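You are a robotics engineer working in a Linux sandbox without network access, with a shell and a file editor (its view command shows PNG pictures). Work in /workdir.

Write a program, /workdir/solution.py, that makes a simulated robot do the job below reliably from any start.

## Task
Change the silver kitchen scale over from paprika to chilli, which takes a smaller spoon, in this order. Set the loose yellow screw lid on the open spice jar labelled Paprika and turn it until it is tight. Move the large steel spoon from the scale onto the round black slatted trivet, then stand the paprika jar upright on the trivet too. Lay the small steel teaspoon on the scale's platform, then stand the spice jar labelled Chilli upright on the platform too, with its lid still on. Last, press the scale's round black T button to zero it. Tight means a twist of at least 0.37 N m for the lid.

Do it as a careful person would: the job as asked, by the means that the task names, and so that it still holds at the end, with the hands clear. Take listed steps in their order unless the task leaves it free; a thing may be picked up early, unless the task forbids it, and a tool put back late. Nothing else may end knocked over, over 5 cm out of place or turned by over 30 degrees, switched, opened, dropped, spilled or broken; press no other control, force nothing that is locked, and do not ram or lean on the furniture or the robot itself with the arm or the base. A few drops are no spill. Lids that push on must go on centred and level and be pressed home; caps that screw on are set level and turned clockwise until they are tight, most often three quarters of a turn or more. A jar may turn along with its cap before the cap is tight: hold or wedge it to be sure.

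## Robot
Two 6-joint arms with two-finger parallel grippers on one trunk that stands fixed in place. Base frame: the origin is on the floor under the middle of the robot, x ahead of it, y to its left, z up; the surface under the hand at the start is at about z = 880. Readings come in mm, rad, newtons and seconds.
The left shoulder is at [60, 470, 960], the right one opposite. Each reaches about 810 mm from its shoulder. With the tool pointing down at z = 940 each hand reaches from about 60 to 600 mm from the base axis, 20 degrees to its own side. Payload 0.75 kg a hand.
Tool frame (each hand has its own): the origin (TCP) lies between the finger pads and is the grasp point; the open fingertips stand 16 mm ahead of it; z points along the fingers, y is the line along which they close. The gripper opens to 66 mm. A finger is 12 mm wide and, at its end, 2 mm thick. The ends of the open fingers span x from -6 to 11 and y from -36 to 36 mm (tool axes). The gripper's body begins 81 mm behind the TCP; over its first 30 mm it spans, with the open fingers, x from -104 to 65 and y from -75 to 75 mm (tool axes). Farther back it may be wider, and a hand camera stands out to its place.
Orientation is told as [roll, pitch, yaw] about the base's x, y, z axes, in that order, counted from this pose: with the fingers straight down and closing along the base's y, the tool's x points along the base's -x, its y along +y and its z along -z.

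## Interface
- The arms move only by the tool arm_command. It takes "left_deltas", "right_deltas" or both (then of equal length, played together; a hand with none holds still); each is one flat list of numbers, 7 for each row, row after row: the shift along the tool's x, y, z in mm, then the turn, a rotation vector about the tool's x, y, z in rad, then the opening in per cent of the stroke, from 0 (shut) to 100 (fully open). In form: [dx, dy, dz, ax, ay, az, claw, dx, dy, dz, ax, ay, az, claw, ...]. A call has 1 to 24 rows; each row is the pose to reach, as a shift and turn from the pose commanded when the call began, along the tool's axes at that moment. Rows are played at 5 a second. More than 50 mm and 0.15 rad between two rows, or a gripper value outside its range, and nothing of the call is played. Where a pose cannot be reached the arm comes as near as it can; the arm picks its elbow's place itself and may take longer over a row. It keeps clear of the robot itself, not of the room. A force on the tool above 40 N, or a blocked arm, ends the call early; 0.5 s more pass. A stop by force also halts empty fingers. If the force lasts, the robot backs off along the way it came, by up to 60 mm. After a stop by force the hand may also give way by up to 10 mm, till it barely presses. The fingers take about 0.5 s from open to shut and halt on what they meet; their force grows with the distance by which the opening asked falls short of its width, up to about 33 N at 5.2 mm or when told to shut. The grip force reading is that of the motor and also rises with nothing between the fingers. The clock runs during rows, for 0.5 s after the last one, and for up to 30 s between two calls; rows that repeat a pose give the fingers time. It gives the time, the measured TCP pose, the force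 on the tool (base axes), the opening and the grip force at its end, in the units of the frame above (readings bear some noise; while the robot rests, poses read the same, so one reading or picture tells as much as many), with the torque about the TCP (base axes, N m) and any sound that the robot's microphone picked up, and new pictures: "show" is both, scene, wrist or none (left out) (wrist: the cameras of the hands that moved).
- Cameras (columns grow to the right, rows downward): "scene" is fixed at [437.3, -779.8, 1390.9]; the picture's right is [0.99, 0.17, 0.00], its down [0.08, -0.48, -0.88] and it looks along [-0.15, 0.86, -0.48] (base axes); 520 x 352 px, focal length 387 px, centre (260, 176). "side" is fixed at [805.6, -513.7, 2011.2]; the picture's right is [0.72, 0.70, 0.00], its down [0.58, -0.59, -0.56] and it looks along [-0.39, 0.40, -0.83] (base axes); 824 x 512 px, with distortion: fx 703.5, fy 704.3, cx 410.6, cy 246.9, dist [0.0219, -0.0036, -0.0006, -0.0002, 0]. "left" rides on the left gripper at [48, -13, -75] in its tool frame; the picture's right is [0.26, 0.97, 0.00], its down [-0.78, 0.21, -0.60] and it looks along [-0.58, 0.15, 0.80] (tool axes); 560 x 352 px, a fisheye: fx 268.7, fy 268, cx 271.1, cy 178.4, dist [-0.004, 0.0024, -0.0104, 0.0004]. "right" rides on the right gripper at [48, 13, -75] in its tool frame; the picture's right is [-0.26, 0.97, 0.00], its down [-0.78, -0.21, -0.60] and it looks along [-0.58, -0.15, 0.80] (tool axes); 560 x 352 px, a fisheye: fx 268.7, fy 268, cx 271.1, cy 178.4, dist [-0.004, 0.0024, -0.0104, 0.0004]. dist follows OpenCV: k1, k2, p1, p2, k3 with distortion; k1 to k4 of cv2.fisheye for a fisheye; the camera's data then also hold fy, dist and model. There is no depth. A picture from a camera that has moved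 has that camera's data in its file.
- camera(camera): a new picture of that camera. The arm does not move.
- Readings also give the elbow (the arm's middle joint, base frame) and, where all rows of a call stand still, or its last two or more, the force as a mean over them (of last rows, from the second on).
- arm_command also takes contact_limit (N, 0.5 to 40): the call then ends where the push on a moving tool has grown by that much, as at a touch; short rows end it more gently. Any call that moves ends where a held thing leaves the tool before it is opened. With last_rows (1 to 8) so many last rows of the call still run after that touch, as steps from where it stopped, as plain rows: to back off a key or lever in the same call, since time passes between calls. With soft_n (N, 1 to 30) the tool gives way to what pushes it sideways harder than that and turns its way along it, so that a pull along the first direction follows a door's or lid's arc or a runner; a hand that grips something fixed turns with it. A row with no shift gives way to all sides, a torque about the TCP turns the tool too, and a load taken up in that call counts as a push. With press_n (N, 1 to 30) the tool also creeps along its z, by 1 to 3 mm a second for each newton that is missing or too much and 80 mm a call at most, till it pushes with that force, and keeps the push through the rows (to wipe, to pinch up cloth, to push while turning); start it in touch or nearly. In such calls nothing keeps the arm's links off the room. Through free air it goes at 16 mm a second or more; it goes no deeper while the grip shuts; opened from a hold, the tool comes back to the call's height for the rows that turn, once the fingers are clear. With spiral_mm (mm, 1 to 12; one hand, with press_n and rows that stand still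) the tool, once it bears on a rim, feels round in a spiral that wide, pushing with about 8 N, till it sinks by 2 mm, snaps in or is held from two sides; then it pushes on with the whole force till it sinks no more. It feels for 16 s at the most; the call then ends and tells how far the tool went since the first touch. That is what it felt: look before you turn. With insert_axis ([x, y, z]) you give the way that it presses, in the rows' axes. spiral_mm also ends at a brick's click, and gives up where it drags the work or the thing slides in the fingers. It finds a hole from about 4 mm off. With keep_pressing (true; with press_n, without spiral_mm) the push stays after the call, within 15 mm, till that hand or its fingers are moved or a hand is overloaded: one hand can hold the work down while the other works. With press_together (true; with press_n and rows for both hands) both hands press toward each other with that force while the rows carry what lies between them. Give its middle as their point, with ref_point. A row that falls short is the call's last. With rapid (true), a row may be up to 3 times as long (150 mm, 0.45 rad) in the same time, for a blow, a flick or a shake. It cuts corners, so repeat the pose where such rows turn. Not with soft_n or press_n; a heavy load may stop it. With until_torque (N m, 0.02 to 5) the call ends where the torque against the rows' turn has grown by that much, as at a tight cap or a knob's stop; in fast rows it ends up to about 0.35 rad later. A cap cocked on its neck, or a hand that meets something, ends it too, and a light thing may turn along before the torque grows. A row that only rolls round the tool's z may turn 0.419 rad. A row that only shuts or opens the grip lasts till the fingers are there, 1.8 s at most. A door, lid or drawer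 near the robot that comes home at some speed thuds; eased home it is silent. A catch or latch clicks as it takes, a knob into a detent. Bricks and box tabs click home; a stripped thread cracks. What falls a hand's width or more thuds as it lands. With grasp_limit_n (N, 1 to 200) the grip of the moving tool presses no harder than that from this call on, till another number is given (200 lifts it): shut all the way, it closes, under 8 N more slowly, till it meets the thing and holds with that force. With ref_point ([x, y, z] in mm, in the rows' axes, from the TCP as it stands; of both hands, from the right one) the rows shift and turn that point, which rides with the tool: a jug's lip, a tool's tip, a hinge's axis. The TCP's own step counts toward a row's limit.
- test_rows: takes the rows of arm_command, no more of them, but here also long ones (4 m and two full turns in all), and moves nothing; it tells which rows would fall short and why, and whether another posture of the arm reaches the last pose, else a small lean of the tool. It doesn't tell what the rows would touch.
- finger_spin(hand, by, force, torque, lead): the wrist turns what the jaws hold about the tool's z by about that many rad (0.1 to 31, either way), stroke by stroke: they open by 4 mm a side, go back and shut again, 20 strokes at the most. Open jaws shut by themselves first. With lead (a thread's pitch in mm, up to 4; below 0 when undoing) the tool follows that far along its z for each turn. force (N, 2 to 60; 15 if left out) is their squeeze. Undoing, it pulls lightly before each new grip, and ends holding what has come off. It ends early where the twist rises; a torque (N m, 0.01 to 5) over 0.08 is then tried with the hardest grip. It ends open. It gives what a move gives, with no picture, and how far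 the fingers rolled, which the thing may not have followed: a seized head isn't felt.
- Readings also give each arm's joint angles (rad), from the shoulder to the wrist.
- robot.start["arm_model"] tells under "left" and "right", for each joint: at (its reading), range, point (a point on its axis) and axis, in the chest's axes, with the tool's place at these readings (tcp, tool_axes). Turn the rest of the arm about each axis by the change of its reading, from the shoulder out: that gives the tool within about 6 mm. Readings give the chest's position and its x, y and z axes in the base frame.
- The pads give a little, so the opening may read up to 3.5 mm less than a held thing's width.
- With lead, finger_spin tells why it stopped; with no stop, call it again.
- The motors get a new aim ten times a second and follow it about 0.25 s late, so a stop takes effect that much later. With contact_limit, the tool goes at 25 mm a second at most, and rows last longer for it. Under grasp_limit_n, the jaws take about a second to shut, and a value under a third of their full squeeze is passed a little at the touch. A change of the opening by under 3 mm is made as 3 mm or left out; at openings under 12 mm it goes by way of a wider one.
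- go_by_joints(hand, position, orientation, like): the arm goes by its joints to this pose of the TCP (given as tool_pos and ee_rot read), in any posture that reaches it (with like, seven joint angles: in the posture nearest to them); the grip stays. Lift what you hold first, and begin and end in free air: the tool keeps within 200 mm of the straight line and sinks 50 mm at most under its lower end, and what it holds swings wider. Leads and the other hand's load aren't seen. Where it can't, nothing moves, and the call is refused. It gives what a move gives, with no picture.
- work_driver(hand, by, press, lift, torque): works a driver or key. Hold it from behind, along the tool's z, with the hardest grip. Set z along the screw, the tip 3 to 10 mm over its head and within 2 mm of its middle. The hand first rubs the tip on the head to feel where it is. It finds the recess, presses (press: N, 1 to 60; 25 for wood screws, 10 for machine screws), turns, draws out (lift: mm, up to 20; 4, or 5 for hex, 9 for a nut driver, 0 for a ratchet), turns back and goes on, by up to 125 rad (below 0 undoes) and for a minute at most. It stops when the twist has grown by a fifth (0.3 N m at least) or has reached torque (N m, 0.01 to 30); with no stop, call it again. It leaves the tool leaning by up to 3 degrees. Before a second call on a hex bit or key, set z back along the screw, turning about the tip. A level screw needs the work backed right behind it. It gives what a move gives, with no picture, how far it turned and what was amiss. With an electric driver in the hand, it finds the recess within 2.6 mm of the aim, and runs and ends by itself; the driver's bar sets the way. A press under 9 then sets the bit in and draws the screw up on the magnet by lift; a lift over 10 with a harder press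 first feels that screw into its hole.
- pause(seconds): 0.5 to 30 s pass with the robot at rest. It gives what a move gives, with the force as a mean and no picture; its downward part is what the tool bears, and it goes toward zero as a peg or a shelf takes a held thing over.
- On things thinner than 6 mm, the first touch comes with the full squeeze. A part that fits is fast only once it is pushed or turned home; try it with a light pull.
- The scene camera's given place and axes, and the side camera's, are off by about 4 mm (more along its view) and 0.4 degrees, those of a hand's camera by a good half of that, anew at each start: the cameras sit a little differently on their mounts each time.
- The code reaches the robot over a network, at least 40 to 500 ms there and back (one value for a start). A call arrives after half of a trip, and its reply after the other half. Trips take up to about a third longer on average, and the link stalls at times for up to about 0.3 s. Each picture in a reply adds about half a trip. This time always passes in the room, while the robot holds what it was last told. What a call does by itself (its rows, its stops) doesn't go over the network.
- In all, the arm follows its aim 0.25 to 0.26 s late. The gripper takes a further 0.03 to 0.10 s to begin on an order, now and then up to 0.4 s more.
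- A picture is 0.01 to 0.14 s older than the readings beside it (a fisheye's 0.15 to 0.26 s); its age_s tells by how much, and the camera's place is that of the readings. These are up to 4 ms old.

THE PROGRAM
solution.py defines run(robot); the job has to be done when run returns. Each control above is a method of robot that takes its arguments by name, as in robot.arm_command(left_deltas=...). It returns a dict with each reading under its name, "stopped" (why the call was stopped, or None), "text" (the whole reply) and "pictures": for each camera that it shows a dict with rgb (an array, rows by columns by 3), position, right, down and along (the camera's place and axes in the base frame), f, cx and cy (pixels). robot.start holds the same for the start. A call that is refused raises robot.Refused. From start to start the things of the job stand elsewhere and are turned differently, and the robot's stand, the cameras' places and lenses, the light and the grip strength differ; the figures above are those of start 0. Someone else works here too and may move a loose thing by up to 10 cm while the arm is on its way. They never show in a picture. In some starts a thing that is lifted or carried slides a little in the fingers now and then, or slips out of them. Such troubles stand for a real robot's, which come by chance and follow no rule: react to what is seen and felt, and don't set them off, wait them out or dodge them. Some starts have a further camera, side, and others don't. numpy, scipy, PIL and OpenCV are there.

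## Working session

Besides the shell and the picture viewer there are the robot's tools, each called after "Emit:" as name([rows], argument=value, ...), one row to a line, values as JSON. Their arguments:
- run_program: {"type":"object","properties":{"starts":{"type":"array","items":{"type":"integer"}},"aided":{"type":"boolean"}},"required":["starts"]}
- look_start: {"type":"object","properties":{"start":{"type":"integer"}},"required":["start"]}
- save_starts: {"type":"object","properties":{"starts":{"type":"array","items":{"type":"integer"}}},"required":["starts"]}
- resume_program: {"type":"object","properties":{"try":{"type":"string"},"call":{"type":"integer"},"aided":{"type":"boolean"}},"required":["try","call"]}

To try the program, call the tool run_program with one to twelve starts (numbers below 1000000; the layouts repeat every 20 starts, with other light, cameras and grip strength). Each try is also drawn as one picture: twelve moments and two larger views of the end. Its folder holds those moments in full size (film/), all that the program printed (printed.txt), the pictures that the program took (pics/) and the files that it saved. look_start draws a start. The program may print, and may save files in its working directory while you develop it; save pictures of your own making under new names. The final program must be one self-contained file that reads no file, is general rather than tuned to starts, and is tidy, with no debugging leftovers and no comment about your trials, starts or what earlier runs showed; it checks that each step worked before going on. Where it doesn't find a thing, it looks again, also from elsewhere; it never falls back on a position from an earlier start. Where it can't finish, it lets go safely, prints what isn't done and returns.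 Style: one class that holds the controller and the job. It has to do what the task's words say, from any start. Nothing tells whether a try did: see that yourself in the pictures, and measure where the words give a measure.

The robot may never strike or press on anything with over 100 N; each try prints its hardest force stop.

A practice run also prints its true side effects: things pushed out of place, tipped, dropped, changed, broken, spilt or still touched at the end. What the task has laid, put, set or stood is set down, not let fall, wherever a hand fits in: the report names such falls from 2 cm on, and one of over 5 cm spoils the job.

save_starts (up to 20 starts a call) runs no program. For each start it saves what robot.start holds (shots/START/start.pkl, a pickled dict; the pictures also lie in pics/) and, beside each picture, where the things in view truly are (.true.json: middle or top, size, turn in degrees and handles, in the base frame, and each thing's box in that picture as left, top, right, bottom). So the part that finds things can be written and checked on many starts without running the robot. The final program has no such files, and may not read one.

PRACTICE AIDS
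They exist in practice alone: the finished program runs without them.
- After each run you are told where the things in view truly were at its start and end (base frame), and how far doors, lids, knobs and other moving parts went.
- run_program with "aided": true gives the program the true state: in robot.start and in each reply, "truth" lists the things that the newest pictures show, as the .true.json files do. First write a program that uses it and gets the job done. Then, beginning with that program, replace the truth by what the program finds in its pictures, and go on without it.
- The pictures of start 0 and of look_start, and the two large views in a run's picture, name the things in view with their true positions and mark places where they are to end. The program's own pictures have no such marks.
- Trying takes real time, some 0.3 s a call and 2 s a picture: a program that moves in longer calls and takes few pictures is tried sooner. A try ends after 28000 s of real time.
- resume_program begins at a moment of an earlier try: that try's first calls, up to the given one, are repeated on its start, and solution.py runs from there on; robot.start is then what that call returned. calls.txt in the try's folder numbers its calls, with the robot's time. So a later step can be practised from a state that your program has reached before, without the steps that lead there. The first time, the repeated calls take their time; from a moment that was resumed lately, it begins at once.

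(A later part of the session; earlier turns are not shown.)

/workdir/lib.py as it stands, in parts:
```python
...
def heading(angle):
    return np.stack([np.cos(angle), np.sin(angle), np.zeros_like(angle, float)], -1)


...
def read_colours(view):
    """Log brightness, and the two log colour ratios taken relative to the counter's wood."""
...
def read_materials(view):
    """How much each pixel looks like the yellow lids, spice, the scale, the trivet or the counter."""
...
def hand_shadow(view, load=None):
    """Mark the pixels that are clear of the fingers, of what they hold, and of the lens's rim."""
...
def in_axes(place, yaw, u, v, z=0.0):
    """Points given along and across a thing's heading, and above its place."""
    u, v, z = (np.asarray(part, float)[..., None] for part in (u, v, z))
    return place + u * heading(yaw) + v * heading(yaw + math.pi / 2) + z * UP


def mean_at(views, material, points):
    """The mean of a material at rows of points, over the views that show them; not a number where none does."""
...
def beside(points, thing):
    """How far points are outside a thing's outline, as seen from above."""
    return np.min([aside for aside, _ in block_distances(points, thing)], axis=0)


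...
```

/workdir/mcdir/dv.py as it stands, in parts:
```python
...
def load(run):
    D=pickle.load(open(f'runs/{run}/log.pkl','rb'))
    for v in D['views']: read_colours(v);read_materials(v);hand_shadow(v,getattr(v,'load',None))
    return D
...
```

```bash
cd /workdir && cat src/a_see.py
```

```text
# ------------------------------------------------------------ finding things

def ramp(values, low, high):
    return np.clip((values - low) / (high - low), 0, 1).astype(np.float32)


def opened(image, size):
    return cv2.morphologyEx(image, cv2.MORPH_OPEN, cv2.getStructuringElement(cv2.MORPH_ELLIPSE, (size, size)))


def read_materials(view):
    """How much each pixel looks like the yellow lids, spice, the scale, the trivet or the counter."""
    colour = 1 + view.warm / view.usual[1]
    lit, not_green = ramp(view.light, -2.4, -1.9), ramp(view.red + view.usual[0], -0.25, -0.12)
    yellow = ramp(0.25 * np.clip(view.warm, 0, 1) - view.red, 0.04, 0.27) * ramp(view.light, -1.1, -0.7) * not_green
    view.yellow = opened(np.minimum(yellow, ramp(colour, 0.28, 0.6)), 5)
    view.spice = ramp(view.red, 0.15, 0.4) * ramp(view.light + view.red, -1.3, -0.9)
    view.grey = ramp(colour, 0.8, 0.3) * ramp(-view.red, 0.05, 0.2) * lit
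    view.black = ramp(-view.red, 0.03, 0.22) * ramp(-view.light, -0.15, 0.25)
    view.counter = view.wood.astype(np.float32)


def hand_shadow(view, load=None):
    """Mark the pixels that are clear of the fingers, of what they hold, and of the lens's rim."""
    rows, columns = np.indices(view.rgb.shape[:2])
    clear = (np.hypot(columns - view.centre[0], rows - view.centre[1]) < 1.03 * view.focal[0]).astype(np.uint8)
    place, axes = view.tool
    for side in (1, -1):
        corners = (FINGER_HULL + [0, view.gap / 2, 0]) * [1, side, 1]
        edge = np.concatenate([np.linspace(a, b, 8) for a, b in zip(corners, np.roll(corners, 1, 0))])
        cv2.fillConvexPoly(clear, cv2.convexHull(project(view, place + edge @ axes.T).astype(np.int32)), 0)
    if load is not None:
        cv2.fillConvexPoly(clear, cv2.convexHull(project(view, place + load @ axes.T).astype(np.int32)), 0)
    view.clear = shrink(clear, 5).astype(np.float32)


def without(view, things):
    """A copy of a view in which some things count as hidden, with what speaks for a jar's lid and body in the rest."""
    view = SimpleNamespace(**{**vars(view), "clear": view.clear.copy()})
    for thing in things:
        pixels = project(view, in_axes(thing.place, thing.yaw, *thing.skin.T))
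        cv2.fillConvexPoly(view.clear, cv2.convexHull(pixels.astype(np.int32)), 0)
    view.marks = view.clear * (view.yellow - 0.35), view.clear * (view.spice - 0.5 * view.counter)
    return view


def sweep(views, material, z, cell=2.5, around=None, reach=150.0):
    """A material laid out on the plane at height z: its mean over the views, their weight, and the grid."""
    corner, span = MAP_CORNER - 20, np.array(MAP_SHAPE) * MAP_CELL
    if around is not None:
        corner, span = around[:2] - reach, np.full(2, 2 * reach)
    grid = plane_grid(corner, (span / cell).astype(int), cell, z)
    total = weight = np.zeros(grid.shape[:2], np.float32)
    for view in views:
        pixels = project(view, grid)
        pixel_size = ((grid - view.place) ** 2).sum(-1) / max(view.place[2] - z, 1) / view.focal[0]
        own = sample(view.clear, pixels) * ramp(-pixel_size, -5.0, -3.5) / np.maximum(pixel_size, 1.2) ** 2
        total, weight = total + own * sample(getattr(view, material), pixels), weight + own
    return (total / (weight + 1e-6)).astype(np.float32), weight.astype(np.float32), grid


def contrast(image, seen, inside, outside):
    """The mean of an image under one stencil less its mean under another, at every place."""
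    means = []
    for stencil, unseen in ((inside, 0.0), (outside, 0.3)):
        stencil = (stencil / stencil.sum()).astype(np.float32)
        total, cover = (cv2.filter2D(layer, -1, stencil, borderType=cv2.BORDER_CONSTANT) for layer in (image * seen, seen))
        lack = np.maximum(0.65 - cover, 0)
        means.append((total + unseen * lack) / (cover + lack))
    return means[0] - means[1]


def best_places(views, material, z, stencils, reach, yaws=(0.0,), count=3, cell=2.5, around=None, allowed=None):
    """Poses (score, place, yaw) at which a flat shape stands out best in a material.

    stencils(u, v) tells for points in the shape's own axes whether they are in it, and just around it.
    """
    image, weight, grid = sweep(views, material, z, cell, around, 125.0 + reach)
    seen = weight > 0.02
    x, y = (np.indices((2 * int(reach / cell) + 1,) * 2) - int(reach / cell)) * cell
    scores = np.array([contrast(image, seen.astype(np.float32), *stencils(x * math.cos(yaw) + y * math.sin(yaw),
                                                                           y * math.cos(yaw) - x * math.sin(yaw)))
                       for yaw in yaws])
    if allowed is not None:
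        scores[:, ~allowed(grid)] = -1
    found = []
    for _ in range(count):
        k, i, j = np.unravel_index(scores.argmax(), scores.shape)
        found.append((float(scores[k, i, j]), grid[i, j].copy(), yaws[k]))
        scores[:, np.linalg.norm(grid - grid[i, j], axis=-1) < max(15, reach / 5)] = -1
    return found


def disc_stencils(radius, clear, rim):
    return lambda u, v: (np.hypot(u, v) < radius, (np.hypot(u, v) > clear) & (np.hypot(u, v) < rim))


def masked(view, image):
    return np.where(view.clear.T > 0, image.T, np.nan).T.astype(np.float32, order="C")


def cylinder_outline(view, place, radius, low, high, ends=(True, True), count=12):
    """Pixels on an upright cylinder's silhouette, and pixels just outside it."""
    place = at_height(place, 0)
    toward, tangent = bearing(view.place - place), math.acos(min(radius / (apart(view.place, place) + 1e-6), 1))
    along = np.linspace(0.05, 0.95, count)
    parts = [(toward + side * tangent + 0 * along, low + along * (high - low)) for side in (1, -1)]
    if ends[0]:
        parts.append((toward + tangent * (2 * along - 1), low + 0 * along))
    if ends[1]:
        parts += [(toward + side * (tangent + along * (math.pi - tangent)), high + 0 * along) for side in (1, -1)]
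    angle, z = np.hstack(parts)
    ways = np.c_[np.cos(angle), np.sin(angle), 0 * angle]
    points = place + radius * ways + z[:, None] * UP
    pixels, ahead = project(view, points), project(view, points + ways)
    run = np.vstack([np.gradient(part, axis=0) for part in np.split(pixels, len(parts))]) + 1e-6
    normal = unit(run)[:, ::-1] * [1, -1]
    return pixels, pixels + normal * np.sign(((ahead - pixels) * normal).sum(1) + 1e-9)[:, None]


def facing(views, place, most=4):
    """The nearest views that show a place."""
    shown = [v for v in views if sample(v.clear, project(v, place[None, None]))[0, 0] > 0.5]
    return sorted(shown, key=lambda view: np.linalg.norm(view.place - place))[:most]


def narrowing(views, place, slack):
    """Search reaches in pixels, from `slack` mm in the nearest view down to the finest."""
    zoom = max(view.focal[0] / np.linalg.norm(view.place - place) for view in views)
    return [max(round(slack * zoom * share), 2) for share in (1, 0.6, 0.3, 0.15, 0)]


def fit_lid(views, height, foot, yaw=0.0):
    """The thing (fit, foot, 0) of this height near this place that ends in a yellow lid."""
    top = foot + height * UP
    views = facing(views, top)
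    if not views:
        return 0.0, foot, 0.0

    def silhouette(view, x):
        middle, radius = at_height(x, top[2] - 0.7), LID_RADIUS + x[2]
        if apart(view.place, top) < 1.15 * LID_RADIUS:
            return rim_outline(view, ring(middle, radius), ring(middle, radius, turned=0.02))
        return cylinder_outline(view, middle, radius, top[2] - LID_HEIGHT + 0.5, middle[2], (height > LID_HEIGHT, True))

    x, share = fit_outline(lambda x: [silhouette(view, x) for view in views], [foot[0], foot[1], 0], [5, 5, 0.3],
                           [masked(view, view.yellow) for view in views], narrowing(views, top, 9), 0.12)
    return share, at_height(x, foot[2]), 0.0


def gauge_lid(view, foot):
    """The foot, height included, of a lid that is between the fingers, and how well the silhouette fits."""
    view = SimpleNamespace(**vars(view))
    hand_shadow(view)
    return fit_outline(lambda x: [cylinder_outline(view, x, LID_RADIUS - 0.3, x[2] + 0.8, x[2] + LID_HEIGHT - 1, count=16)],
                       foot, [6, 6, 6], [masked(view, view.yellow)], (22, 14, 8, 4, 2, 2), 0.12)


def jar_cover(views, foot, axis, height, near):
    """In mm2 at the distance of `near`, how much a closed jar would cover of yellow and of red rather than of the counter."""
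    cover, angles = np.zeros(2), np.arange(20)[:, None] * math.pi / 10
    for view in views:
        side = unit(np.cross(axis, view.place - foot))
        rim = np.cos(angles) * side + np.sin(angles) * np.cross(axis, side)
        for part, (radius, *ends) in enumerate(((LID_RADIUS, height - LID_HEIGHT, height), (JAR_RADIUS, 0, 70))):
            pixels = project(view, np.vstack([foot + end * axis + (radius - 0.5) * rim for end in ends]))
            inside = cv2.fillConvexPoly(np.zeros(view.clear.shape, np.uint8), cv2.convexHull(pixels.round().astype(np.int32)), 1)
            area = cv2.countNonZero(inside) * (np.linalg.norm(near - view.place) / view.focal[0]) ** 2
            cover[part] += cv2.mean(view.marks[part], inside)[0] * area / len(views)
    return cover


def climb(score, guesses, steps):
    """From the best of some guesses, the way up to the highest score near it."""
    best = max(np.array(guesses, float), key=score)
    for share in np.repeat([1, 0.5, 0.25], 3):
        best = max([best, *(best + share * np.diag(steps)), *(best - share * np.diag(steps))], key=score)
    return best


def gauge_jar(views, height, others):
    """The foot and the tilt ahead of a jar that the first view's hand holds; it can slide and swing between the pads."""
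    own, (place, axes) = SimpleNamespace(**vars(views[0])), views[0].tool
    hand_shadow(own)
    views, pad = [without(view, others) for view in (own, *views[1:])], place + axes @ JAR_PAD

    def pose(x):
        axis = turn(x[0] * axes[:, 1]) @ UP
        return pad - x[1] * axis + x[2] * np.cross(axes[:, 1], axis), axis

    x = climb(lambda x: jar_cover(views, *pose(x), height, pad).sum() - 2 * x[2] ** 2,
              [(tilt * DEG, length, 0) for tilt in range(-64, 65, 8) for length in range(50, 105, 6)], [4 * DEG, 3, 3])
    return pose(x)[0], x[0]


def fit_fallen_jar(views, height, place, yaw):
    """The jar (fit, middle, heading to the lid) that lies with its lid near to where it would be in this pose."""
    lid = in_axes(place, yaw, height / 2 - 9, 0, JAR_RADIUS)
    views = facing(views, lid)
    if not views:
        return 0.0, place, yaw

    def cover(x):
        return jar_cover(views, at_height(x, lid[2]) - (height - 9) * heading(x[2]), heading(x[2]), height, lid)

    x = climb(lambda x: cover(x).sum(), [(*lid[:2], yaw) for yaw in np.arange(24) * 15 * DEG], [4, 4, 5 * DEG])
    share = cover(x).sum() / 900 * ramp(cover(x) / [150, 300], 0, 1).min()
    return share, at_height(x, place[2]) - (height / 2 - 9) * heading(x[2]), wrap(x[2])


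def spot_fallen_jars(views, height, level, around, allowed):
    """Rough poses (score, middle, 0) of jars that lie at this level; only the lid's place is right."""
    spots = spot_lids(views, JAR_RADIUS, level, around, allowed)
    return [(score, place - [height / 2 - 9, 0, 0], yaw) for score, place, yaw in spots]


def spot_lids(views, height, level, around, allowed):
    """Rough poses (score, place, 0) of things of this height that stand at this level and end in a yellow lid."""
    return best_places(views, "yellow", level + height - 2, disc_stencils(17, 27, 38), 40, around=around, allowed=allowed)


def edge_strength(view, foot, shifts, *cylinder):
    """For each shift of a cylinder, by how much the colour changes more across its silhouette than just outside."""
    (pixels, outside), *moved = (cylinder_outline(view, foot + nudge, *cylinder) for nudge in np.eye(4, 3, -1))
    points = pixels + np.tensordot(shifts, [part[0] - pixels for part in moved[:2]], 1)
    colour = masked(view, np.dstack([view.light, view.red, view.warm / 2]))
    across = np.array([sample(colour, points + out * (outside - pixels), np.nan) for out in (-1, 1, 3.5, 5.5)])
    changes = np.sqrt(np.linalg.norm(across[::2] - across[1::2], axis=-1))
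    return np.minimum(changes[0], 0.8) - np.minimum(changes[1], 0.8)


def fit_open_jar(views, height, foot, yaw=0.0):
    """The open jar (fit, foot, 0) near this place, by the silhouettes of its body and its neck."""
    views, z = facing(views, foot + SPICE_LEVEL * UP), foot[2]
    if not views:
        return 0.0, foot, 0.0
    parts = (JAR_RADIUS - 0.2, z + 12, z + 72, (False, False), 20), (NECK_RADIUS, z + 90, z + height - 1, (False, True), 10)
    for step in (1.2, 0.25):
        shifts, fits = (np.indices((21, 21)).reshape(2, -1).T - 10) * step, 1.0
        for cylinder in parts:
            fits = fits * np.sqrt(shown_mean(np.hstack([edge_strength(view, foot, shifts, *cylinder) for view in views]), 0.6))
        foot = foot + np.r_[shifts[fits.argmax()], 0]
    lidded = shown_mean(mean_at(views, "yellow", ring(foot + height * UP, 10, 12)[None]), 0.3)[0] > 0.5
    return fits.max() * (not lidded), foot, 0.0


def spot_open_jars(views, height, level, around, allowed):
    """Rough poses (score, place, 0) of open jars that stand at this level."""
    return best_places(views, "spice", level + SPICE_LEVEL, disc_stencils(15, 34, 44), 45, around=around, allowed=allowed)


def shown_mean(values, least):
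    """The mean of each row's numbers, kept above zero; less where under a share `least` of the row are numbers."""
    return np.maximum(np.nansum(values, 1) / np.maximum(np.isfinite(values).sum(1), least * values.shape[1]), 0.001)


def in_axes(place, yaw, u, v, z=0.0):
    """Points given along and across a thing's heading, and above its place."""
    u, v, z = (np.asarray(part, float)[..., None] for part in (u, v, z))
    return place + u * heading(yaw) + v * heading(yaw + math.pi / 2) + z * UP


def mean_at(views, material, points):
    """The mean of a material at rows of points, over the views that show them; not a number where none does."""
    total = weight = np.zeros(points.shape[:-1])
    for view in views:
        pixels = project(view, points)
        own = (sample(view.clear, pixels) > 0.9) / np.linalg.norm(points - view.place, axis=-1) ** 3
        total, weight = total + own * sample(getattr(view, material), pixels), weight + own
    return np.where(weight > 0, total / (weight + 1e-15), np.nan)


def rim_outline(view, points, ahead):
    """Pixels of an edge's points and pixels just outside; `ahead` lie along the edge, anticlockwise from above."""
    pixels = project(view, points)
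    return pixels, pixels + unit(project(view, ahead) - pixels)[:, ::-1] * [-1, 1]


def ring(place, radius, count=40, turned=0.0):
    angle = np.arange(count) * 2 * math.pi / count + turned
    return in_axes(place, 0.0, radius * np.cos(angle), radius * np.sin(angle))


def fit_disc(views, image_of, place, radius, slack):
    """The middle of a flat round thing near this place, and how well its edge fits."""
    views = facing(views, place)
    if not views:
        return place, 0.0

    def outline(x):
        middle = at_height(x, place[2])
        return [rim_outline(view, ring(middle, radius + x[2]), ring(middle, radius + x[2], turned=0.02)) for view in views]

    x, share = fit_outline(outline, [place[0], place[1], 0], [5, 5, 0.5], [masked(view, image_of(view)) for view in views],
                           narrowing(views, place, slack), 0.12)
    return at_height(x, place[2]), share


def fit_scale(views, place, yaw):
    """The scale near this pose: how well its edges fit, the middle of its top, and its heading."""
    views = sorted(views, key=lambda view: np.linalg.norm(view.place - place))[:6]
    along = np.linspace(-1, 1, 14)
    (long, wide), one = SCALE_HALF, np.ones(14)
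    u = np.r_[along * (long - 22), long * one, -along * (long - 22), -long * one]
    v = np.r_[-wide * one, along * (wide - 22), wide * one, -along * (wide - 22)]
    du, dv = np.repeat([1, 0, -1, 0], 14), np.repeat([0, 1, 0, -1], 14)

    def outline(x):
        middle = at_height(x, SCALE_TOP - 1)
        return [rim_outline(view, in_axes(middle, x[2], u, v), in_axes(middle, x[2], u + du, v + dv)) for view in views]

    x, share = fit_outline(outline, [place[0], place[1], yaw], [6, 6, 0.08], [masked(v, v.grey) for v in views],
                           narrowing(views, place, 8), 0.15)
    return share, at_height(x, SCALE_TOP), x[2]


def button_mark(view, place):
    """From 0 to 1, how clearly a view shows a dark button at this place."""
    inside, outside = mean_at([view], "light", np.array([ring(place, 5.5, 12), ring(place, 12.5, 12)]))
    return float(np.nan_to_num(ramp(np.sort(outside)[2] - np.median(inside), 0.05, 0.3)))


def shows_zero(view, scale):
    """Whether the display has ink in its middle only, as for "0 g"; a weight on the platform fills its width."""
    along, across = np.meshgrid(BUTTON[0] + np.arange(-6.0, 9.0), np.r_[-24:-17, 18:25, -14:-4, 5:15])
    ink = np.ptp(mean_at([view], "light", in_axes(scale.place, scale.yaw, along, across)), axis=1)
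    return bool(ink[:14].mean() < 0.45 * ink[14:].mean())


def find_counter_edge(views):
    """A point on the counter's front edge, and the heading from there into the counter."""
    edges = [(x, yaw) for x in np.arange(150.0, 340.0, 2.0) for yaw in np.arange(-8, 9) * DEG]
    along = np.linspace(-250, 300, 40)
    inside, outside = (mean_at(views, "counter", np.array([in_axes(np.array([x, 0, TABLE]), yaw, u, along) for x, yaw in edges]))
                       for u in (3.0, -3.0))
    x, yaw = edges[np.nan_to_num(inside - outside).sum(1).argmax()]
    return np.array([x, 0, TABLE]), yaw


def find_scale(views):
    """Scales (fit, middle of the top, heading away from the end with the button)."""
    def stencils(u, v):
        beyond = np.maximum(abs(u) - SCALE_HALF[0], abs(v) - SCALE_HALF[1])
        return (beyond < -4) & (beyond > -30), (beyond > 8) & (beyond < 25)

    score, place, yaw = best_places(views, "grey", SCALE_TOP, stencils, 175, np.arange(-18, 18) * 5 * DEG, 1, 5.0)[0]
    share, place, yaw = fit_scale(views, place, yaw)
    marks = [sum(button_mark(view, in_axes(place, end, *BUTTON)) for view in views) for end in (yaw, yaw + math.pi)]
    return [(share, place, wrap(yaw + math.pi * np.argmax(marks)))] if score > 0.6 and share > 0.5 else []


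def find_trivet(views, around=None):
    """Trivets (fit, middle of the top, heading of the slats)."""
    def stencils(u, v):
        radius = np.hypot(u, v)
        return abs(radius - TRIVET_RADIUS + 3) < 3.5, abs(radius - TRIVET_RADIUS - 14) < 6

    score, place, _ = best_places(views, "black", TRIVET_TOP - 2, stencils, 112, count=1, around=around)[0]
    place, share = fit_disc(views, lambda view: view.black, place, TRIVET_RADIUS - 0.5, 5)
    yaws, along = np.arange(-90, 90) * DEG, np.linspace(-45, 45, 16)
    across = np.arange(-3, 3.1, 0.5) * SLAT_PITCH
    u, v = (part.ravel() for part in np.meshgrid(along, across))
    black = mean_at(facing(views, place), "black", np.array([in_axes(place, yaw, u, v) for yaw in yaws]))
    stripes = np.nan_to_num(black - 0.4) @ np.cos(2 * math.pi * v / SLAT_PITCH) / len(v)
    sure = score > 0.2 and share > 0.45 and stripes.max() > 0.1
    return [(share, at_height(place, TRIVET_TOP), yaws[stripes.argmax()])] if sure else []


def shows_trivet(view, trivet, counter):
    """Whether the trivet's rim is where it should be, with bare counter round it, so far as a view shows that."""
    rings = np.array([ring(trivet.place, TRIVET_RADIUS + out, 72) for out in (-3.5, 14, 22)])
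    black = mean_at([view], "black", rings)
    seen = np.isfinite(black[0])
    right = (black[0] > 0.4) & ~((black[1:] > 0.4) & (beside(rings[1:], counter) < -8)).any(0)
    note('    rim', seen.sum(), np.mean(right[seen]) if seen.any() else '-')
    return seen.sum() < 8 or right[seen].mean() > 0.6


def spoon_shape(u):
    """Half width and height of the large spoon at distances u from its middle toward the bowl."""
    handle = np.interp(u, [-94.5, -92, -84, -55, 0, 30, 34], [0, 3.5, 5.6, 5.2, 2.8, 2.5, 0], 0, 0)
    bowl = 19.3 * np.maximum(1 - ((u - 62) / 32.5) ** 2, 0) ** 0.7
    return np.maximum(handle, bowl), np.interp(u, [-94.5, -26, 10, 30, 94.5], [2, 9, 14, 14, 12])


def unlike_slats(view, points, trivet, inside):
    """For the pixels inside the trivet, by how much each is brighter or greyer than the rest of its slat or gap."""
    lane = np.round((points[inside] - trivet.place) @ heading(trivet.yaw + math.pi / 2) + TRIVET_RADIUS).astype(int)
    unlike = np.zeros(inside.shape, np.float32)
    if inside.any():
        colours = 0.7 * view.light[inside], -view.red[inside]
        usual = [median(colour, lane, np.arange(2 * int(TRIVET_RADIUS))) for colour in colours]
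        unlike[inside] = np.min([sum(np.maximum(colour - along[lane + shift], 0) for colour, along in zip(colours, usual))
                                 for shift in range(-2, 3)], axis=0)
    return unlike


def fine_lines(view):
    """From 0 to 1, where a view has fine detail. In glare only faint dark lines are left of it, in the dimmest colour."""
    levels = [blur(channel.astype(np.float32), 0.7) + 4 for channel in (view.rgb[..., 1], view.rgb.min(-1))]
    green, dimmest = (blur(np.log(level), 1.5) - np.log(level) for level in levels)
    fine = np.maximum(abs(green), 4 * dimmest * ramp(blur(levels[0], 1.5), 235, 252))
    return blur(cv2.dilate(ramp(fine, 0.015, 0.06), np.ones((3, 3))), 0.7)


def read_steel(view, counter, scale, trivet, others):
    """A copy of a view with what shows of a spoon: its lack of colour on the counter, the break in the slats
    on the trivet, its edges on the scale. The other things, and what lies off the counter, count as hidden."""
    view, high, low = without(view, others), on_plane(view, SCALE_TOP), on_plane(view, TABLE)
    off_scale, off_trivet = (np.array([beside(high, base), beside(low, base)]) for base in (scale, trivet))
    view.clear = view.clear * ((off_scale[0] < -6) | (off_scale.min(0) > 4)) * (beside(low, counter) < -3)
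    plain = ramp(-view.red, 0.04, 0.25) * np.where(off_trivet.min(0) < 3, ramp(view.light, 0.1, 0.4), 1)
    unlike = unlike_slats(view, high, trivet, (off_trivet.max(0) < -8) & (view.clear > 0))
    broken = cv2.morphologyEx(ramp(unlike, 0.1, 0.3), cv2.MORPH_CLOSE, np.ones((3, 3)))
    view.steel = np.where(off_scale[0] < -6, fine_lines(view), np.maximum(plain, broken)).astype(np.float32)
    return view


def spoon_fit(views, size, places, yaws):
    """For each pose, how much more steel there is on a spoon's outline than beside it: in the bowl, in the handle."""
    u = np.r_[np.linspace(-88, 24, 18), 62 + 31 * np.sin(np.linspace(-1.1, 1.5, 10))]
    u, side, bowl = np.r_[u, u], np.repeat([-1, 1], len(u)), np.r_[u, u] > 30
    half, height = spoon_shape(u)
    steel = []
    for out in (-2.2, -0.8, 4.0, 7.0):
        along = size * u + out * bowl * (u - 62) / 32
        across = side * (size * half + out * np.where(bowl, half / 19.5, 1))
        steel.append(mean_at(views, "steel", in_axes(places[:, None], yaws[:, None], along, across, size * height)))
    rise = (steel[0] + steel[1] - steel[2] - steel[3]) / 2
    return shown_mean(rise[:, bowl], 0.6), shown_mean(rise[:, ~bowl], 0.4)


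def fit_spoon(views, size, place, yaw, whole=True):
    """The spoon (fit, middle, heading) near this pose; if not by the whole of it, then only across its handle.

    Steel can vanish in glare, so a view that shows the bowl or the handle well counts nearly as much as all together.
    """
    showing = [view for u in (62, -30) for view in facing(views, in_axes(place, yaw, u * size, 0), 4)]
    views = [view for view in views if any(view is other for other in showing)] or views
    offsets = (np.indices((9, 5, 5)).reshape(3, -1) - [[4], [2], [2]]) * [[3.0 * whole], [2.2], [2.2 * DEG]]
    for step in (1.0, 0.5, 0.2):
        du, dv, dyaw = offsets * step
        places, yaws = in_axes(place, yaw, du, dv), yaw + dyaw
        parts = np.array(spoon_fit(views, size, places, yaws))
        if len(views) > 1:
            parts = (parts + np.max([spoon_fit([view], size, places, yaws) for view in views], axis=0)) / 2
        fits = np.sqrt(parts.prod(0)) if whole else parts[1]
        place, yaw = places[fits.argmax()], yaws[fits.argmax()]
    return fits.max(), place, wrap(yaw)


def spot_spoons(views, size, level, around, allowed):
    """Rough poses (score, middle, heading to the bowl) of spoons of this size that lie at this level."""
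    def stencils(u, v):
        half = size * spoon_shape(u / size)[0]
        inside = abs(v) < half
        off = cv2.distanceTransform((~inside).astype(np.uint8), cv2.DIST_L2, 3) * 2.5
        return inside / (half + 4), (off > 5) & (off < 14)

    return best_places(views, "steel", level + 10 * size, stencils, 95 * size + 14, np.arange(-30, 30) * 6 * DEG,
                       around=around, allowed=allowed)


# For each kind of loose thing: how it is spotted, how it is fitted, and the fit at which it is there for sure.
FINDERS = {"spoon": (spot_spoons, fit_spoon, 0.45), "open jar": (spot_open_jars, fit_open_jar, 0.23),
           "jar": (spot_lids, fit_lid, 0.6), "lid": (spot_lids, fit_lid, 0.6),
           "fallen jar": (spot_fallen_jars, fit_fallen_jar, 0.6)}
```

```bash
cd /workdir && ls runs | wc -l && ls runs/040_start518 && ls runs/040_start518/film | head -5 && cat runs/040_start518/printed.txt && cat runs/*/notes.txt | grep SETBACK | sort | uniq -c | sort -rn | head -40
```

```text
118
calls.txt
film
film.png
log.pkl
notes.txt
pics
printed.txt
solution.py
00_0s.png
01_26s.png
02_70s.png
03_93s.png
04_118s.png
setback: the teaspoon is not where it was
the job is done
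     11 SETBACK the large spoon has moved
     10 SETBACK the lid has moved
      8 SETBACK the paprika jar is not where it was
      8 SETBACK the large spoon is not where it was
      6 SETBACK the lid does not go onto the neck
      6 SETBACK no hand has room to move the large spoon
      4 SETBACK the teaspoon is not where it was
      4 SETBACK the paprika jar is nowhere to be seen
      3 SETBACK the large spoon is nowhere to be seen
      2 SETBACK there is no way to carry the paprika jar
      2 SETBACK the teaspoon is not properly in the hand
      2 SETBACK the teaspoon has moved
      2 SETBACK the right arm stopped short: stopped in row 2 (right hand): the force on the tool passed its limit at 42 N (the readings are from after the stop); the commanded pose is now the measured one
      2 SETBACK the large spoon is not properly in the hand
      2 SETBACK the large spoon is not in the hand
      1 SETBACK the right arm stopped short: stopped in row 9 (right hand): the held thing left the tool; the commanded pose is now the measured one
      1 SETBACK the right arm stopped short: stopped in row 7 (right hand): the held thing left the tool; the commanded pose is now the measured one
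      1 SETBACK the right arm stopped short: stopped in row 2 (right hand): the force on the tool passed its limit at 45 N (the readings are from after the stop); the commanded pose is now the measured one
      1 SETBACK the right arm stopped short: stopped in row 2 (right hand): the force on the tool passed its limit at 44 N (the readings are from after the stop); the commanded pose is now the measured one
      1 SETBACK the right arm stopped short: stopped in row 2 (right hand): the force on the tool passed its limit at 41 N (the readings are from after the stop); the commanded pose is now the measured one
      1 SETBACK the right arm stopped short: stopped in row 2 (right hand): the force on the tool passed its limit at 40 N (the readings are from after the stop); the commanded pose is now the measured one
      1 SETBACK the right arm stopped short: stopped in row 10 (right hand): the held thing left the tool; the commanded pose is now the measured one
      1 SETBACK the left arm stopped short: stopped in row 5 (left hand): the held thing left the tool; the commanded pose is now the measured one
      1 SETBACK the left arm stopped short: stopped in row 20 (left hand): the held thing left the tool; the commanded pose is now the measured one
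```

```bash
cd /workdir && python3 - <<'E'
import ast,re,collections
s=open('solution.py').read()
t=ast.parse(s)
names=collections.Counter(re.findall(r'[A-Za-z_][A-Za-z_0-9]*',s))
defs=[n.name for n in ast.walk(t) if isinstance(n,(ast.FunctionDef,ast.ClassDef))]
for n in t.body:
    if isinstance(n,ast.Assign):
        for x in ast.walk(n.targets[0]):
            if isinstance(x,ast.Name): defs.append(x.id)
print('unused',[d for d in defs if names[d]<2])
print('long',[(i+1,len(l)) for i,l in enumerate(s.split('\n')) if len(l)>130])
# unused args / locals
for f in ast.walk(t):
    if isinstance(f,ast.FunctionDef):
        loads={x.id for x in ast.walk(f) if isinstance(x,ast.Name) and isinstance(x.ctx,ast.Load)}
        stores={x.id for x in ast.walk(f) if isinstance(x,ast.Name) and isinstance(x.ctx,ast.Store)}
        args={a.arg for a in f.args.args}
        u=(stores|args)-loads-{'_','self'}
        if u: print(f.name,u)
E
python3 -m pyflakes solution.py 2>&1 | head
```

```text
unused ['grow', '__init__']
long []
fit_lid {'yaw'}
fit_open_jar {'yaw'}
spot_open_jars {'height'}
python3.13: No module named pyflakes
```

```bash
cd /workdir && cat dv.py src/z_dev.py ed.py && sed -n 1,40p t66.py && grep -nE "slid|REGAUGED|carry" runs/040_start687/notes.txt | cut -c1-140 | tail -12
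```

```text
from lib import *
import glob,json
def load(run):
    D=pickle.load(open(f'runs/{run}/log.pkl','rb'))
    for v in D['views']: read_colours(v);read_materials(v);hand_shadow(v,getattr(v,'load',None))
    return D
def truth(n):
    T={}
    for f in glob.glob(f'shots/{n%20}/pics/*.true.json'):
        for t in json.load(open(f))['things']:
            c=t.get('centre',t.get('top'));k=t['name']
            if k=='spice jar': k='paprika' if c[2]>940 else 'chilli'
            if k=='lid' and c[2]>900: continue
            T[k]=(np.array(c),t.get('yaw',0)*DEG)
    return T
def patch(v,c,ex,ey,w,h,s=3,grid=10):
    a=(np.arange(int(w*s))/s-w/2);b=(h/2-np.arange(int(h*s))/s)
    G=np.array(c)+a[None,:,None]*ex+b[:,None,None]*ey
    im=sample(v.rgb,project(v,G),smooth=cv2.INTER_CUBIC)[:,:,::-1].copy()
    if grid:
        for i in np.arange(-(w//2//grid)*grid,w/2,grid):
            for j in np.arange(-(h//2//grid)*grid,h/2,grid):
                cv2.circle(im,(int((i+w/2)*s),int((h/2-j)*s)),1,(255,0,0) if i%50 and j%50 else (255,255,0),-1)
    return im
def tile(ims,cols,name='tmp/a.png'):
    H=max(i.shape[0] for i in ims);W=max(i.shape[1] for i in ims);rows=(len(ims)+cols-1)//cols
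    M=np.zeros((rows*H,cols*W,3),np.uint8)
    for k,im in enumerate(ims):
        if im.ndim==2: im=im[...,None]
        M[k//cols*H:k//cols*H+im.shape[0],k%cols*W:k%cols*W+im.shape[1]]=im
    cv2.imwrite(name,M)
def crop(v,c,mm,layers,pts=None,size=260):
    px=project(v,np.array(c,float));R=max(int(268*mm/np.linalg.norm(c-v.place)),4);out=[]
    for L in layers:
        if L.ndim==2: L=np.dstack([np.clip(np.nan_to_num(L,nan=0.3)*255,0,255).astype(np.uint8)]*3)
        else: L=L[:,:,::-1]
        k=size/(2*R);M=np.array([[k,0,size/2-k*px[0]],[0,k,size/2-k*px[1]]])
        im=cv2.warpAffine(np.ascontiguousarray(L),M,(size,size),flags=cv2.INTER_CUBIC)
        if pts is not None:
            for q in pts: cv2.circle(im,tuple(np.round((q-px)*k+size/2).astype(int)),1,(255,100,0),-1)
        out.append(im)
    return np.vstack(out)


import pickle, time, traceback, copy, builtins
NOTES=[]
def note(*a): NOTES.append(' '.join(map(str,a)))
np.set_printoptions(precision=1, suppress=True, linewidth=190)
def deg(st): return np.r_[st[:3],np.degrees(st[3:])]
class Dev(ScaleChangeover):
    def __init__(s, robot):
        s.log = []; s.views = []; s.tag = ''; s.n = 0
        super().__init__(robot)
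    def call(s, control, **k):
        o = super().call(control, **k); s.n += 1
        s.log.append((control, k, {a: b for a, b in o.items() if a not in ('pictures', 'truth')},
                      {h: (s.stance(a), a.held and a.held.name) for h, a in s.arms.items()}))
        x = [l for l in extra(s) if 'joints allow' not in l]
        if x: note('  !! call', s.n, 't', o['clock'], x)
        return o
    def snap(s, arm):
        v = super().snap(arm); s.n += 1
        v.truth = s.now.get('truth'); v.load = arm.load; v.ncall = s.n; v.things = copy.deepcopy(s.things); v.held = arm.held and arm.held.name
        import inspect
        v.tag = '/'.join([f.function for f in inspect.stack(0)[1:5] if f.function not in ('look','snap')][:2]); v.index = len(s.views)
        s.views.append(v)
        if len(s.views) > 14:
            o = s.views[-5]; s.views[-5] = SimpleNamespace(**{k: x for k, x in vars(o).items() if k == "rgb" or not (isinstance(x, np.ndarray) and x.shape[:2] == o.rgb.shape[:2])})
        return v
    def sightings(s, thing, views, around):
        f = super().sightings(thing, views, around)
        note('    see', thing.name, [v.index for v in views][-3:], ['%.2f %s %.0f' % (a, b, np.degrees(c)) for a, b, c in sorted(f, key=lambda x: -x[0])[:3]])
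        return f
    def plan_leg(s, thing, goals, ignoring=()):
        t = time.process_time(); r = super().plan_leg(thing, goals, ignoring)
        note('LEG', thing.name, r[0].hand, deg(r[1]), '->', deg(r[2]), '%.1fs' % (time.process_time() - t)); return r
    def plan_carry(s, arm, goal):
        t = time.process_time(); r = super().plan_carry(arm, goal)
        note('  carry', len(r), 'gap', s.gap(arm), 'z', r[0, 2].round(), r[:, 2].max().round(), 'mid', deg(r[len(r) // 2]), '%.1fs' % (time.process_time() - t)); return r
    def touch_down(s, arm, stance, *a, **k):
        r = super().touch_down(arm, stance, *a, **k); note('  touch %.1f' % r, s.stance(arm)[:2] - stance[:2], s.now[arm.hand + '_ft_force'], 'gap', s.gap(arm)); return r
    def settle(s, arm, stance, within=1.0, tries=4):
        n = s.n; super().settle(arm, stance, within, tries); note('    settle', within, s.n - n, (s.stance(arm) - stance)[:3])
    def save(s):
        V = [SimpleNamespace(**{k: x for k, x in vars(v).items() if k == 'rgb' or not (isinstance(x, np.ndarray) and x.shape[:2] == v.rgb.shape[:2])}) for v in s.views]
        open('notes.txt','w').write('\n'.join(NOTES)+'\n')
        pickle.dump(dict(start=s.robot.start, log=s.log, views=V, arms=s.arms, things=s.things), open('log.pkl', 'wb'))
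def run(robot):
    s = Dev(robot)
    try:
        experiment(s)
    except Exception:
        print(traceback.format_exc())
    finally:
        s.save()
def extra(s):
    keys=[k for k in s.now if k!='text']
    return [l for l in s.now['text'].split('\n') if not any(l.startswith(k+':') for k in keys if k!='stopped' and ('left_' in k or 'right_' in k or 'chest' in k or k=='clock'))]
def state(s,a,what=''):
    p,R=s.pose(a);h=a.hand;o=s.now
    note('#%d'%s.n,what,h,deg(s.stance(a)),'roll %.1f'%np.degrees(R[2,1]),'q',np.degrees(s.joints(a)),'lead',np.degrees(s.aimed_joints(a)-s.joints(a)),'gap',o[h+'_finger_gap'],o[h+'_finger_force'],'F',o[h+'_ft_force'],'M',o[h+'_moment'])
def sub(p,a,b,n=1):
    s=open(p).read();assert a in s,(p,a);open(p,'w').write(s.replace(a,b) if n==0 else s.replace(a,b,n))
def cut(p,a,b,new):
    s=open(p).read();i=s.index(a);j=s.index(b,i+1) if b else len(s);open(p,'w').write(s[:i]+new+s[j:])
G,S,T,C,W,J,Z=('/workdir/src/'+n+'.py' for n in ('a_geom','a_see','a_things','b_ctrl','c_world','d_job','z_dev'))
from dv import *
import sys
for d in sorted(sum([glob.glob('runs/%s*'%p) for p in sys.argv[1:]],[])):
    D=pickle.load(open(d+'/log.pkl','rb'));V=D['views'];out=[]
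    def prep(v): read_colours(v);read_materials(v);hand_shadow(v,v.load);return v
    for i,v in enumerate(V):
        if getattr(v,'held',None) and 'jar' in v.held and v.load is not None:
            prep(v);th=[t for t in v.things if t.name==v.held][0];oth=[t for t in v.things[4:] if t is not th and t.place is not None]
            place,axes=v.tool;foot,tilt=gauge_jar([v],th.size,oth)
            sh=foot+turn(tilt*axes[:,1])@UP*th.size-place-axes@v.load[-12:].mean(0)
            o='%d:%.1f/%.0f'%(i,np.linalg.norm(sh),np.degrees(tilt))
            if i+1<len(V) and V[i+1].tag.startswith('side'):
                f,t=gauge_jar([v,prep(V[i+1])],th.size,oth);o+='(%.0f,%.0f)'%(np.degrees(t),np.linalg.norm(f-place-axes@JAR_PAD))
            out.append(o)
    print(d[5:],*out,flush=True)
62:    slid 0.5 tilt 0.0
91:  carry 39 gap 8.8 z 936.0 946.0 mid [336.5 189.2 936.2 -95.   30. ] 1.7s
111:  carry 19 gap 42.3 z 966.0 984.0 mid [351.7  -0.8 984.3  50.4  15. ] 1.0s
113:    slid 0.5 tilt 1.0
121:    slid 0.5 tilt 0.0
138:  carry 14 gap 5.9 z 917.0 935.0 mid [332.8 258.9 934.9 -63.2  -0.1] 0.1s
154:  carry 16 gap 42.3 z 966.0 998.0 mid [451.1 161.7 997.8 -30.    0. ] 0.9s
156:    slid 23.6 tilt 1.0
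158:    REGAUGED [ 4.3  0.6 93.5] 2.0
159:  carry 2 gap 37.1 z 1010.0 1010.0 mid [ 460.   266.2 1010.1  -30.     1.5] 0.0s
161:    slid 1.1 tilt 3.0
169:    slid 0.8 tilt 1.0
```

```bash
cd /workdir && cat > t70.py <<'E'
from dv import *
import sys
def rim_points(base,out,count=72):
    _,length,width,rounding,_=base.blocks[0]
    a=np.arange(count)*2*math.pi/count
    ways=np.c_[np.cos(a),np.sin(a)]
    half=np.array([length,width])+rounding+out
    r=(half/np.maximum(abs(ways),1e-6)).min(1)
    return in_axes(base.place,base.yaw,*(ways*r[:,None]).T)
def score(v,scale,counter):
    rings=np.array([rim_points(scale,o) for o in (-10,14,22)])
    g=mean_at([v],'grey',rings);seen=np.isfinite(g[0])
    right=(g[0]>0.4)&~((g[1:]>0.4)&(beside(rings[1:],counter)<-8)).any(0)
    return seen.sum(),right[seen].mean() if seen.any() else 1
rng=np.random.default_rng(0)
for d in sorted(sum([glob.glob('runs/%s*'%p) for p in sys.argv[1:]],[])):
    try: D=pickle.load(open(d+'/log.pkl','rb'))
    except: continue
    V=D['views'];out=[]
    def prep(v): read_colours(v);read_materials(v);hand_shadow(v,v.load);return v
    for i,v in enumerate(V):
        if v.tag.startswith('put') and v.held in('teaspoon','chilli jar'):
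            sc,co=v.things[2],v.things[0]
            if beside(v.tool[0],sc)>0: continue
            prep(v);n,s=score(v,sc,co);sh=[]
            for k in range(8):
                s2=copy.copy(sc);s2.place=sc.place+rng.uniform(30,100)*heading(rng.uniform(0,6.3));sh.append(score(v,s2,co)[1])
            out.append('%s %d %.2f (%.2f)'%(v.held[0],n,s,max(sh)))
    print(d[9:],*out,sep=' | ',flush=True)
E
python3 t70.py 034 040
```

```text
start505 | t 20 0.90 (0.78) | c 23 1.00 (0.67) | c 21 1.00 (0.33)
start508 | t 28 0.96 (0.61) | c 23 1.00 (0.92) | c 23 1.00 (0.53)
start512 | t 24 0.96 (0.77) | c 28 1.00 (0.65) | c 26 1.00 (0.33)
start513 | t 27 0.96 (0.30) | c 29 1.00 (0.71) | c 28 1.00 (0.74)
start514 | t 28 1.00 (0.28) | c 25 1.00 (0.33) | c 25 1.00 (0.92) | c 24 1.00 (0.96) | c 24 1.00 (0.88)
start515 | t 29 1.00 (0.72) | c 26 1.00 (0.20) | c 25 1.00 (0.30)
start516 | t 27 0.96 (0.65) | c 21 1.00 (0.80) | c 25 1.00 (0.85)
start517 | t 24 0.92 (0.26) | c 29 1.00 (0.52) | c 26 1.00 (0.78)
start518
start519 | c 26 1.00 (0.26) | c 46 1.00 (0.66) | c 48 1.00 (0.11)
start518 | t 25 1.00 (0.36) | c 24 1.00 (0.17) | c 24 1.00 (1.00)
start603 | t 27 1.00 (0.76) | c 24 1.00 (0.88) | c 21 1.00 (0.47)
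start628 | t 26 1.00 (0.68) | c 27 1.00 (0.19) | c 24 1.00 (0.61)
start641 | t 28 1.00 (0.37) | c 24 1.00 (0.58) | c 23 1.00 (0.69)
start644 | t 22 0.82 (0.69) | c 24 1.00 (0.76) | c 23 1.00 (0.47)
start654 | t 27 1.00 (0.39) | c 23 1.00 (0.35) | c 22 1.00 (1.00)
start664 | t 23 0.87 (0.55) | c 24 1.00 (0.68) | c 22 1.00 (0.72)
start670 | t 27 0.96 (0.87) | c 24 1.00 (0.31) | c 22 1.00 (0.87)
start678 | t 26 0.96 (0.54) | c 24 1.00 (0.92) | c 24 1.00 (0.80)
start687 | t 24 0.96 (0.86) | c 23 1.00 (0.95) | c 23 1.00 (0.67) | c 21 1.00 (0.89)
start692 | t 28 0.96 (0.38) | c 24 1.00 (0.12) | c 23 1.00 (0.35)
start696 | t 25 1.00 (0.38) | c 30 1.00 (0.71) | c 29 1.00 (0.67)
```

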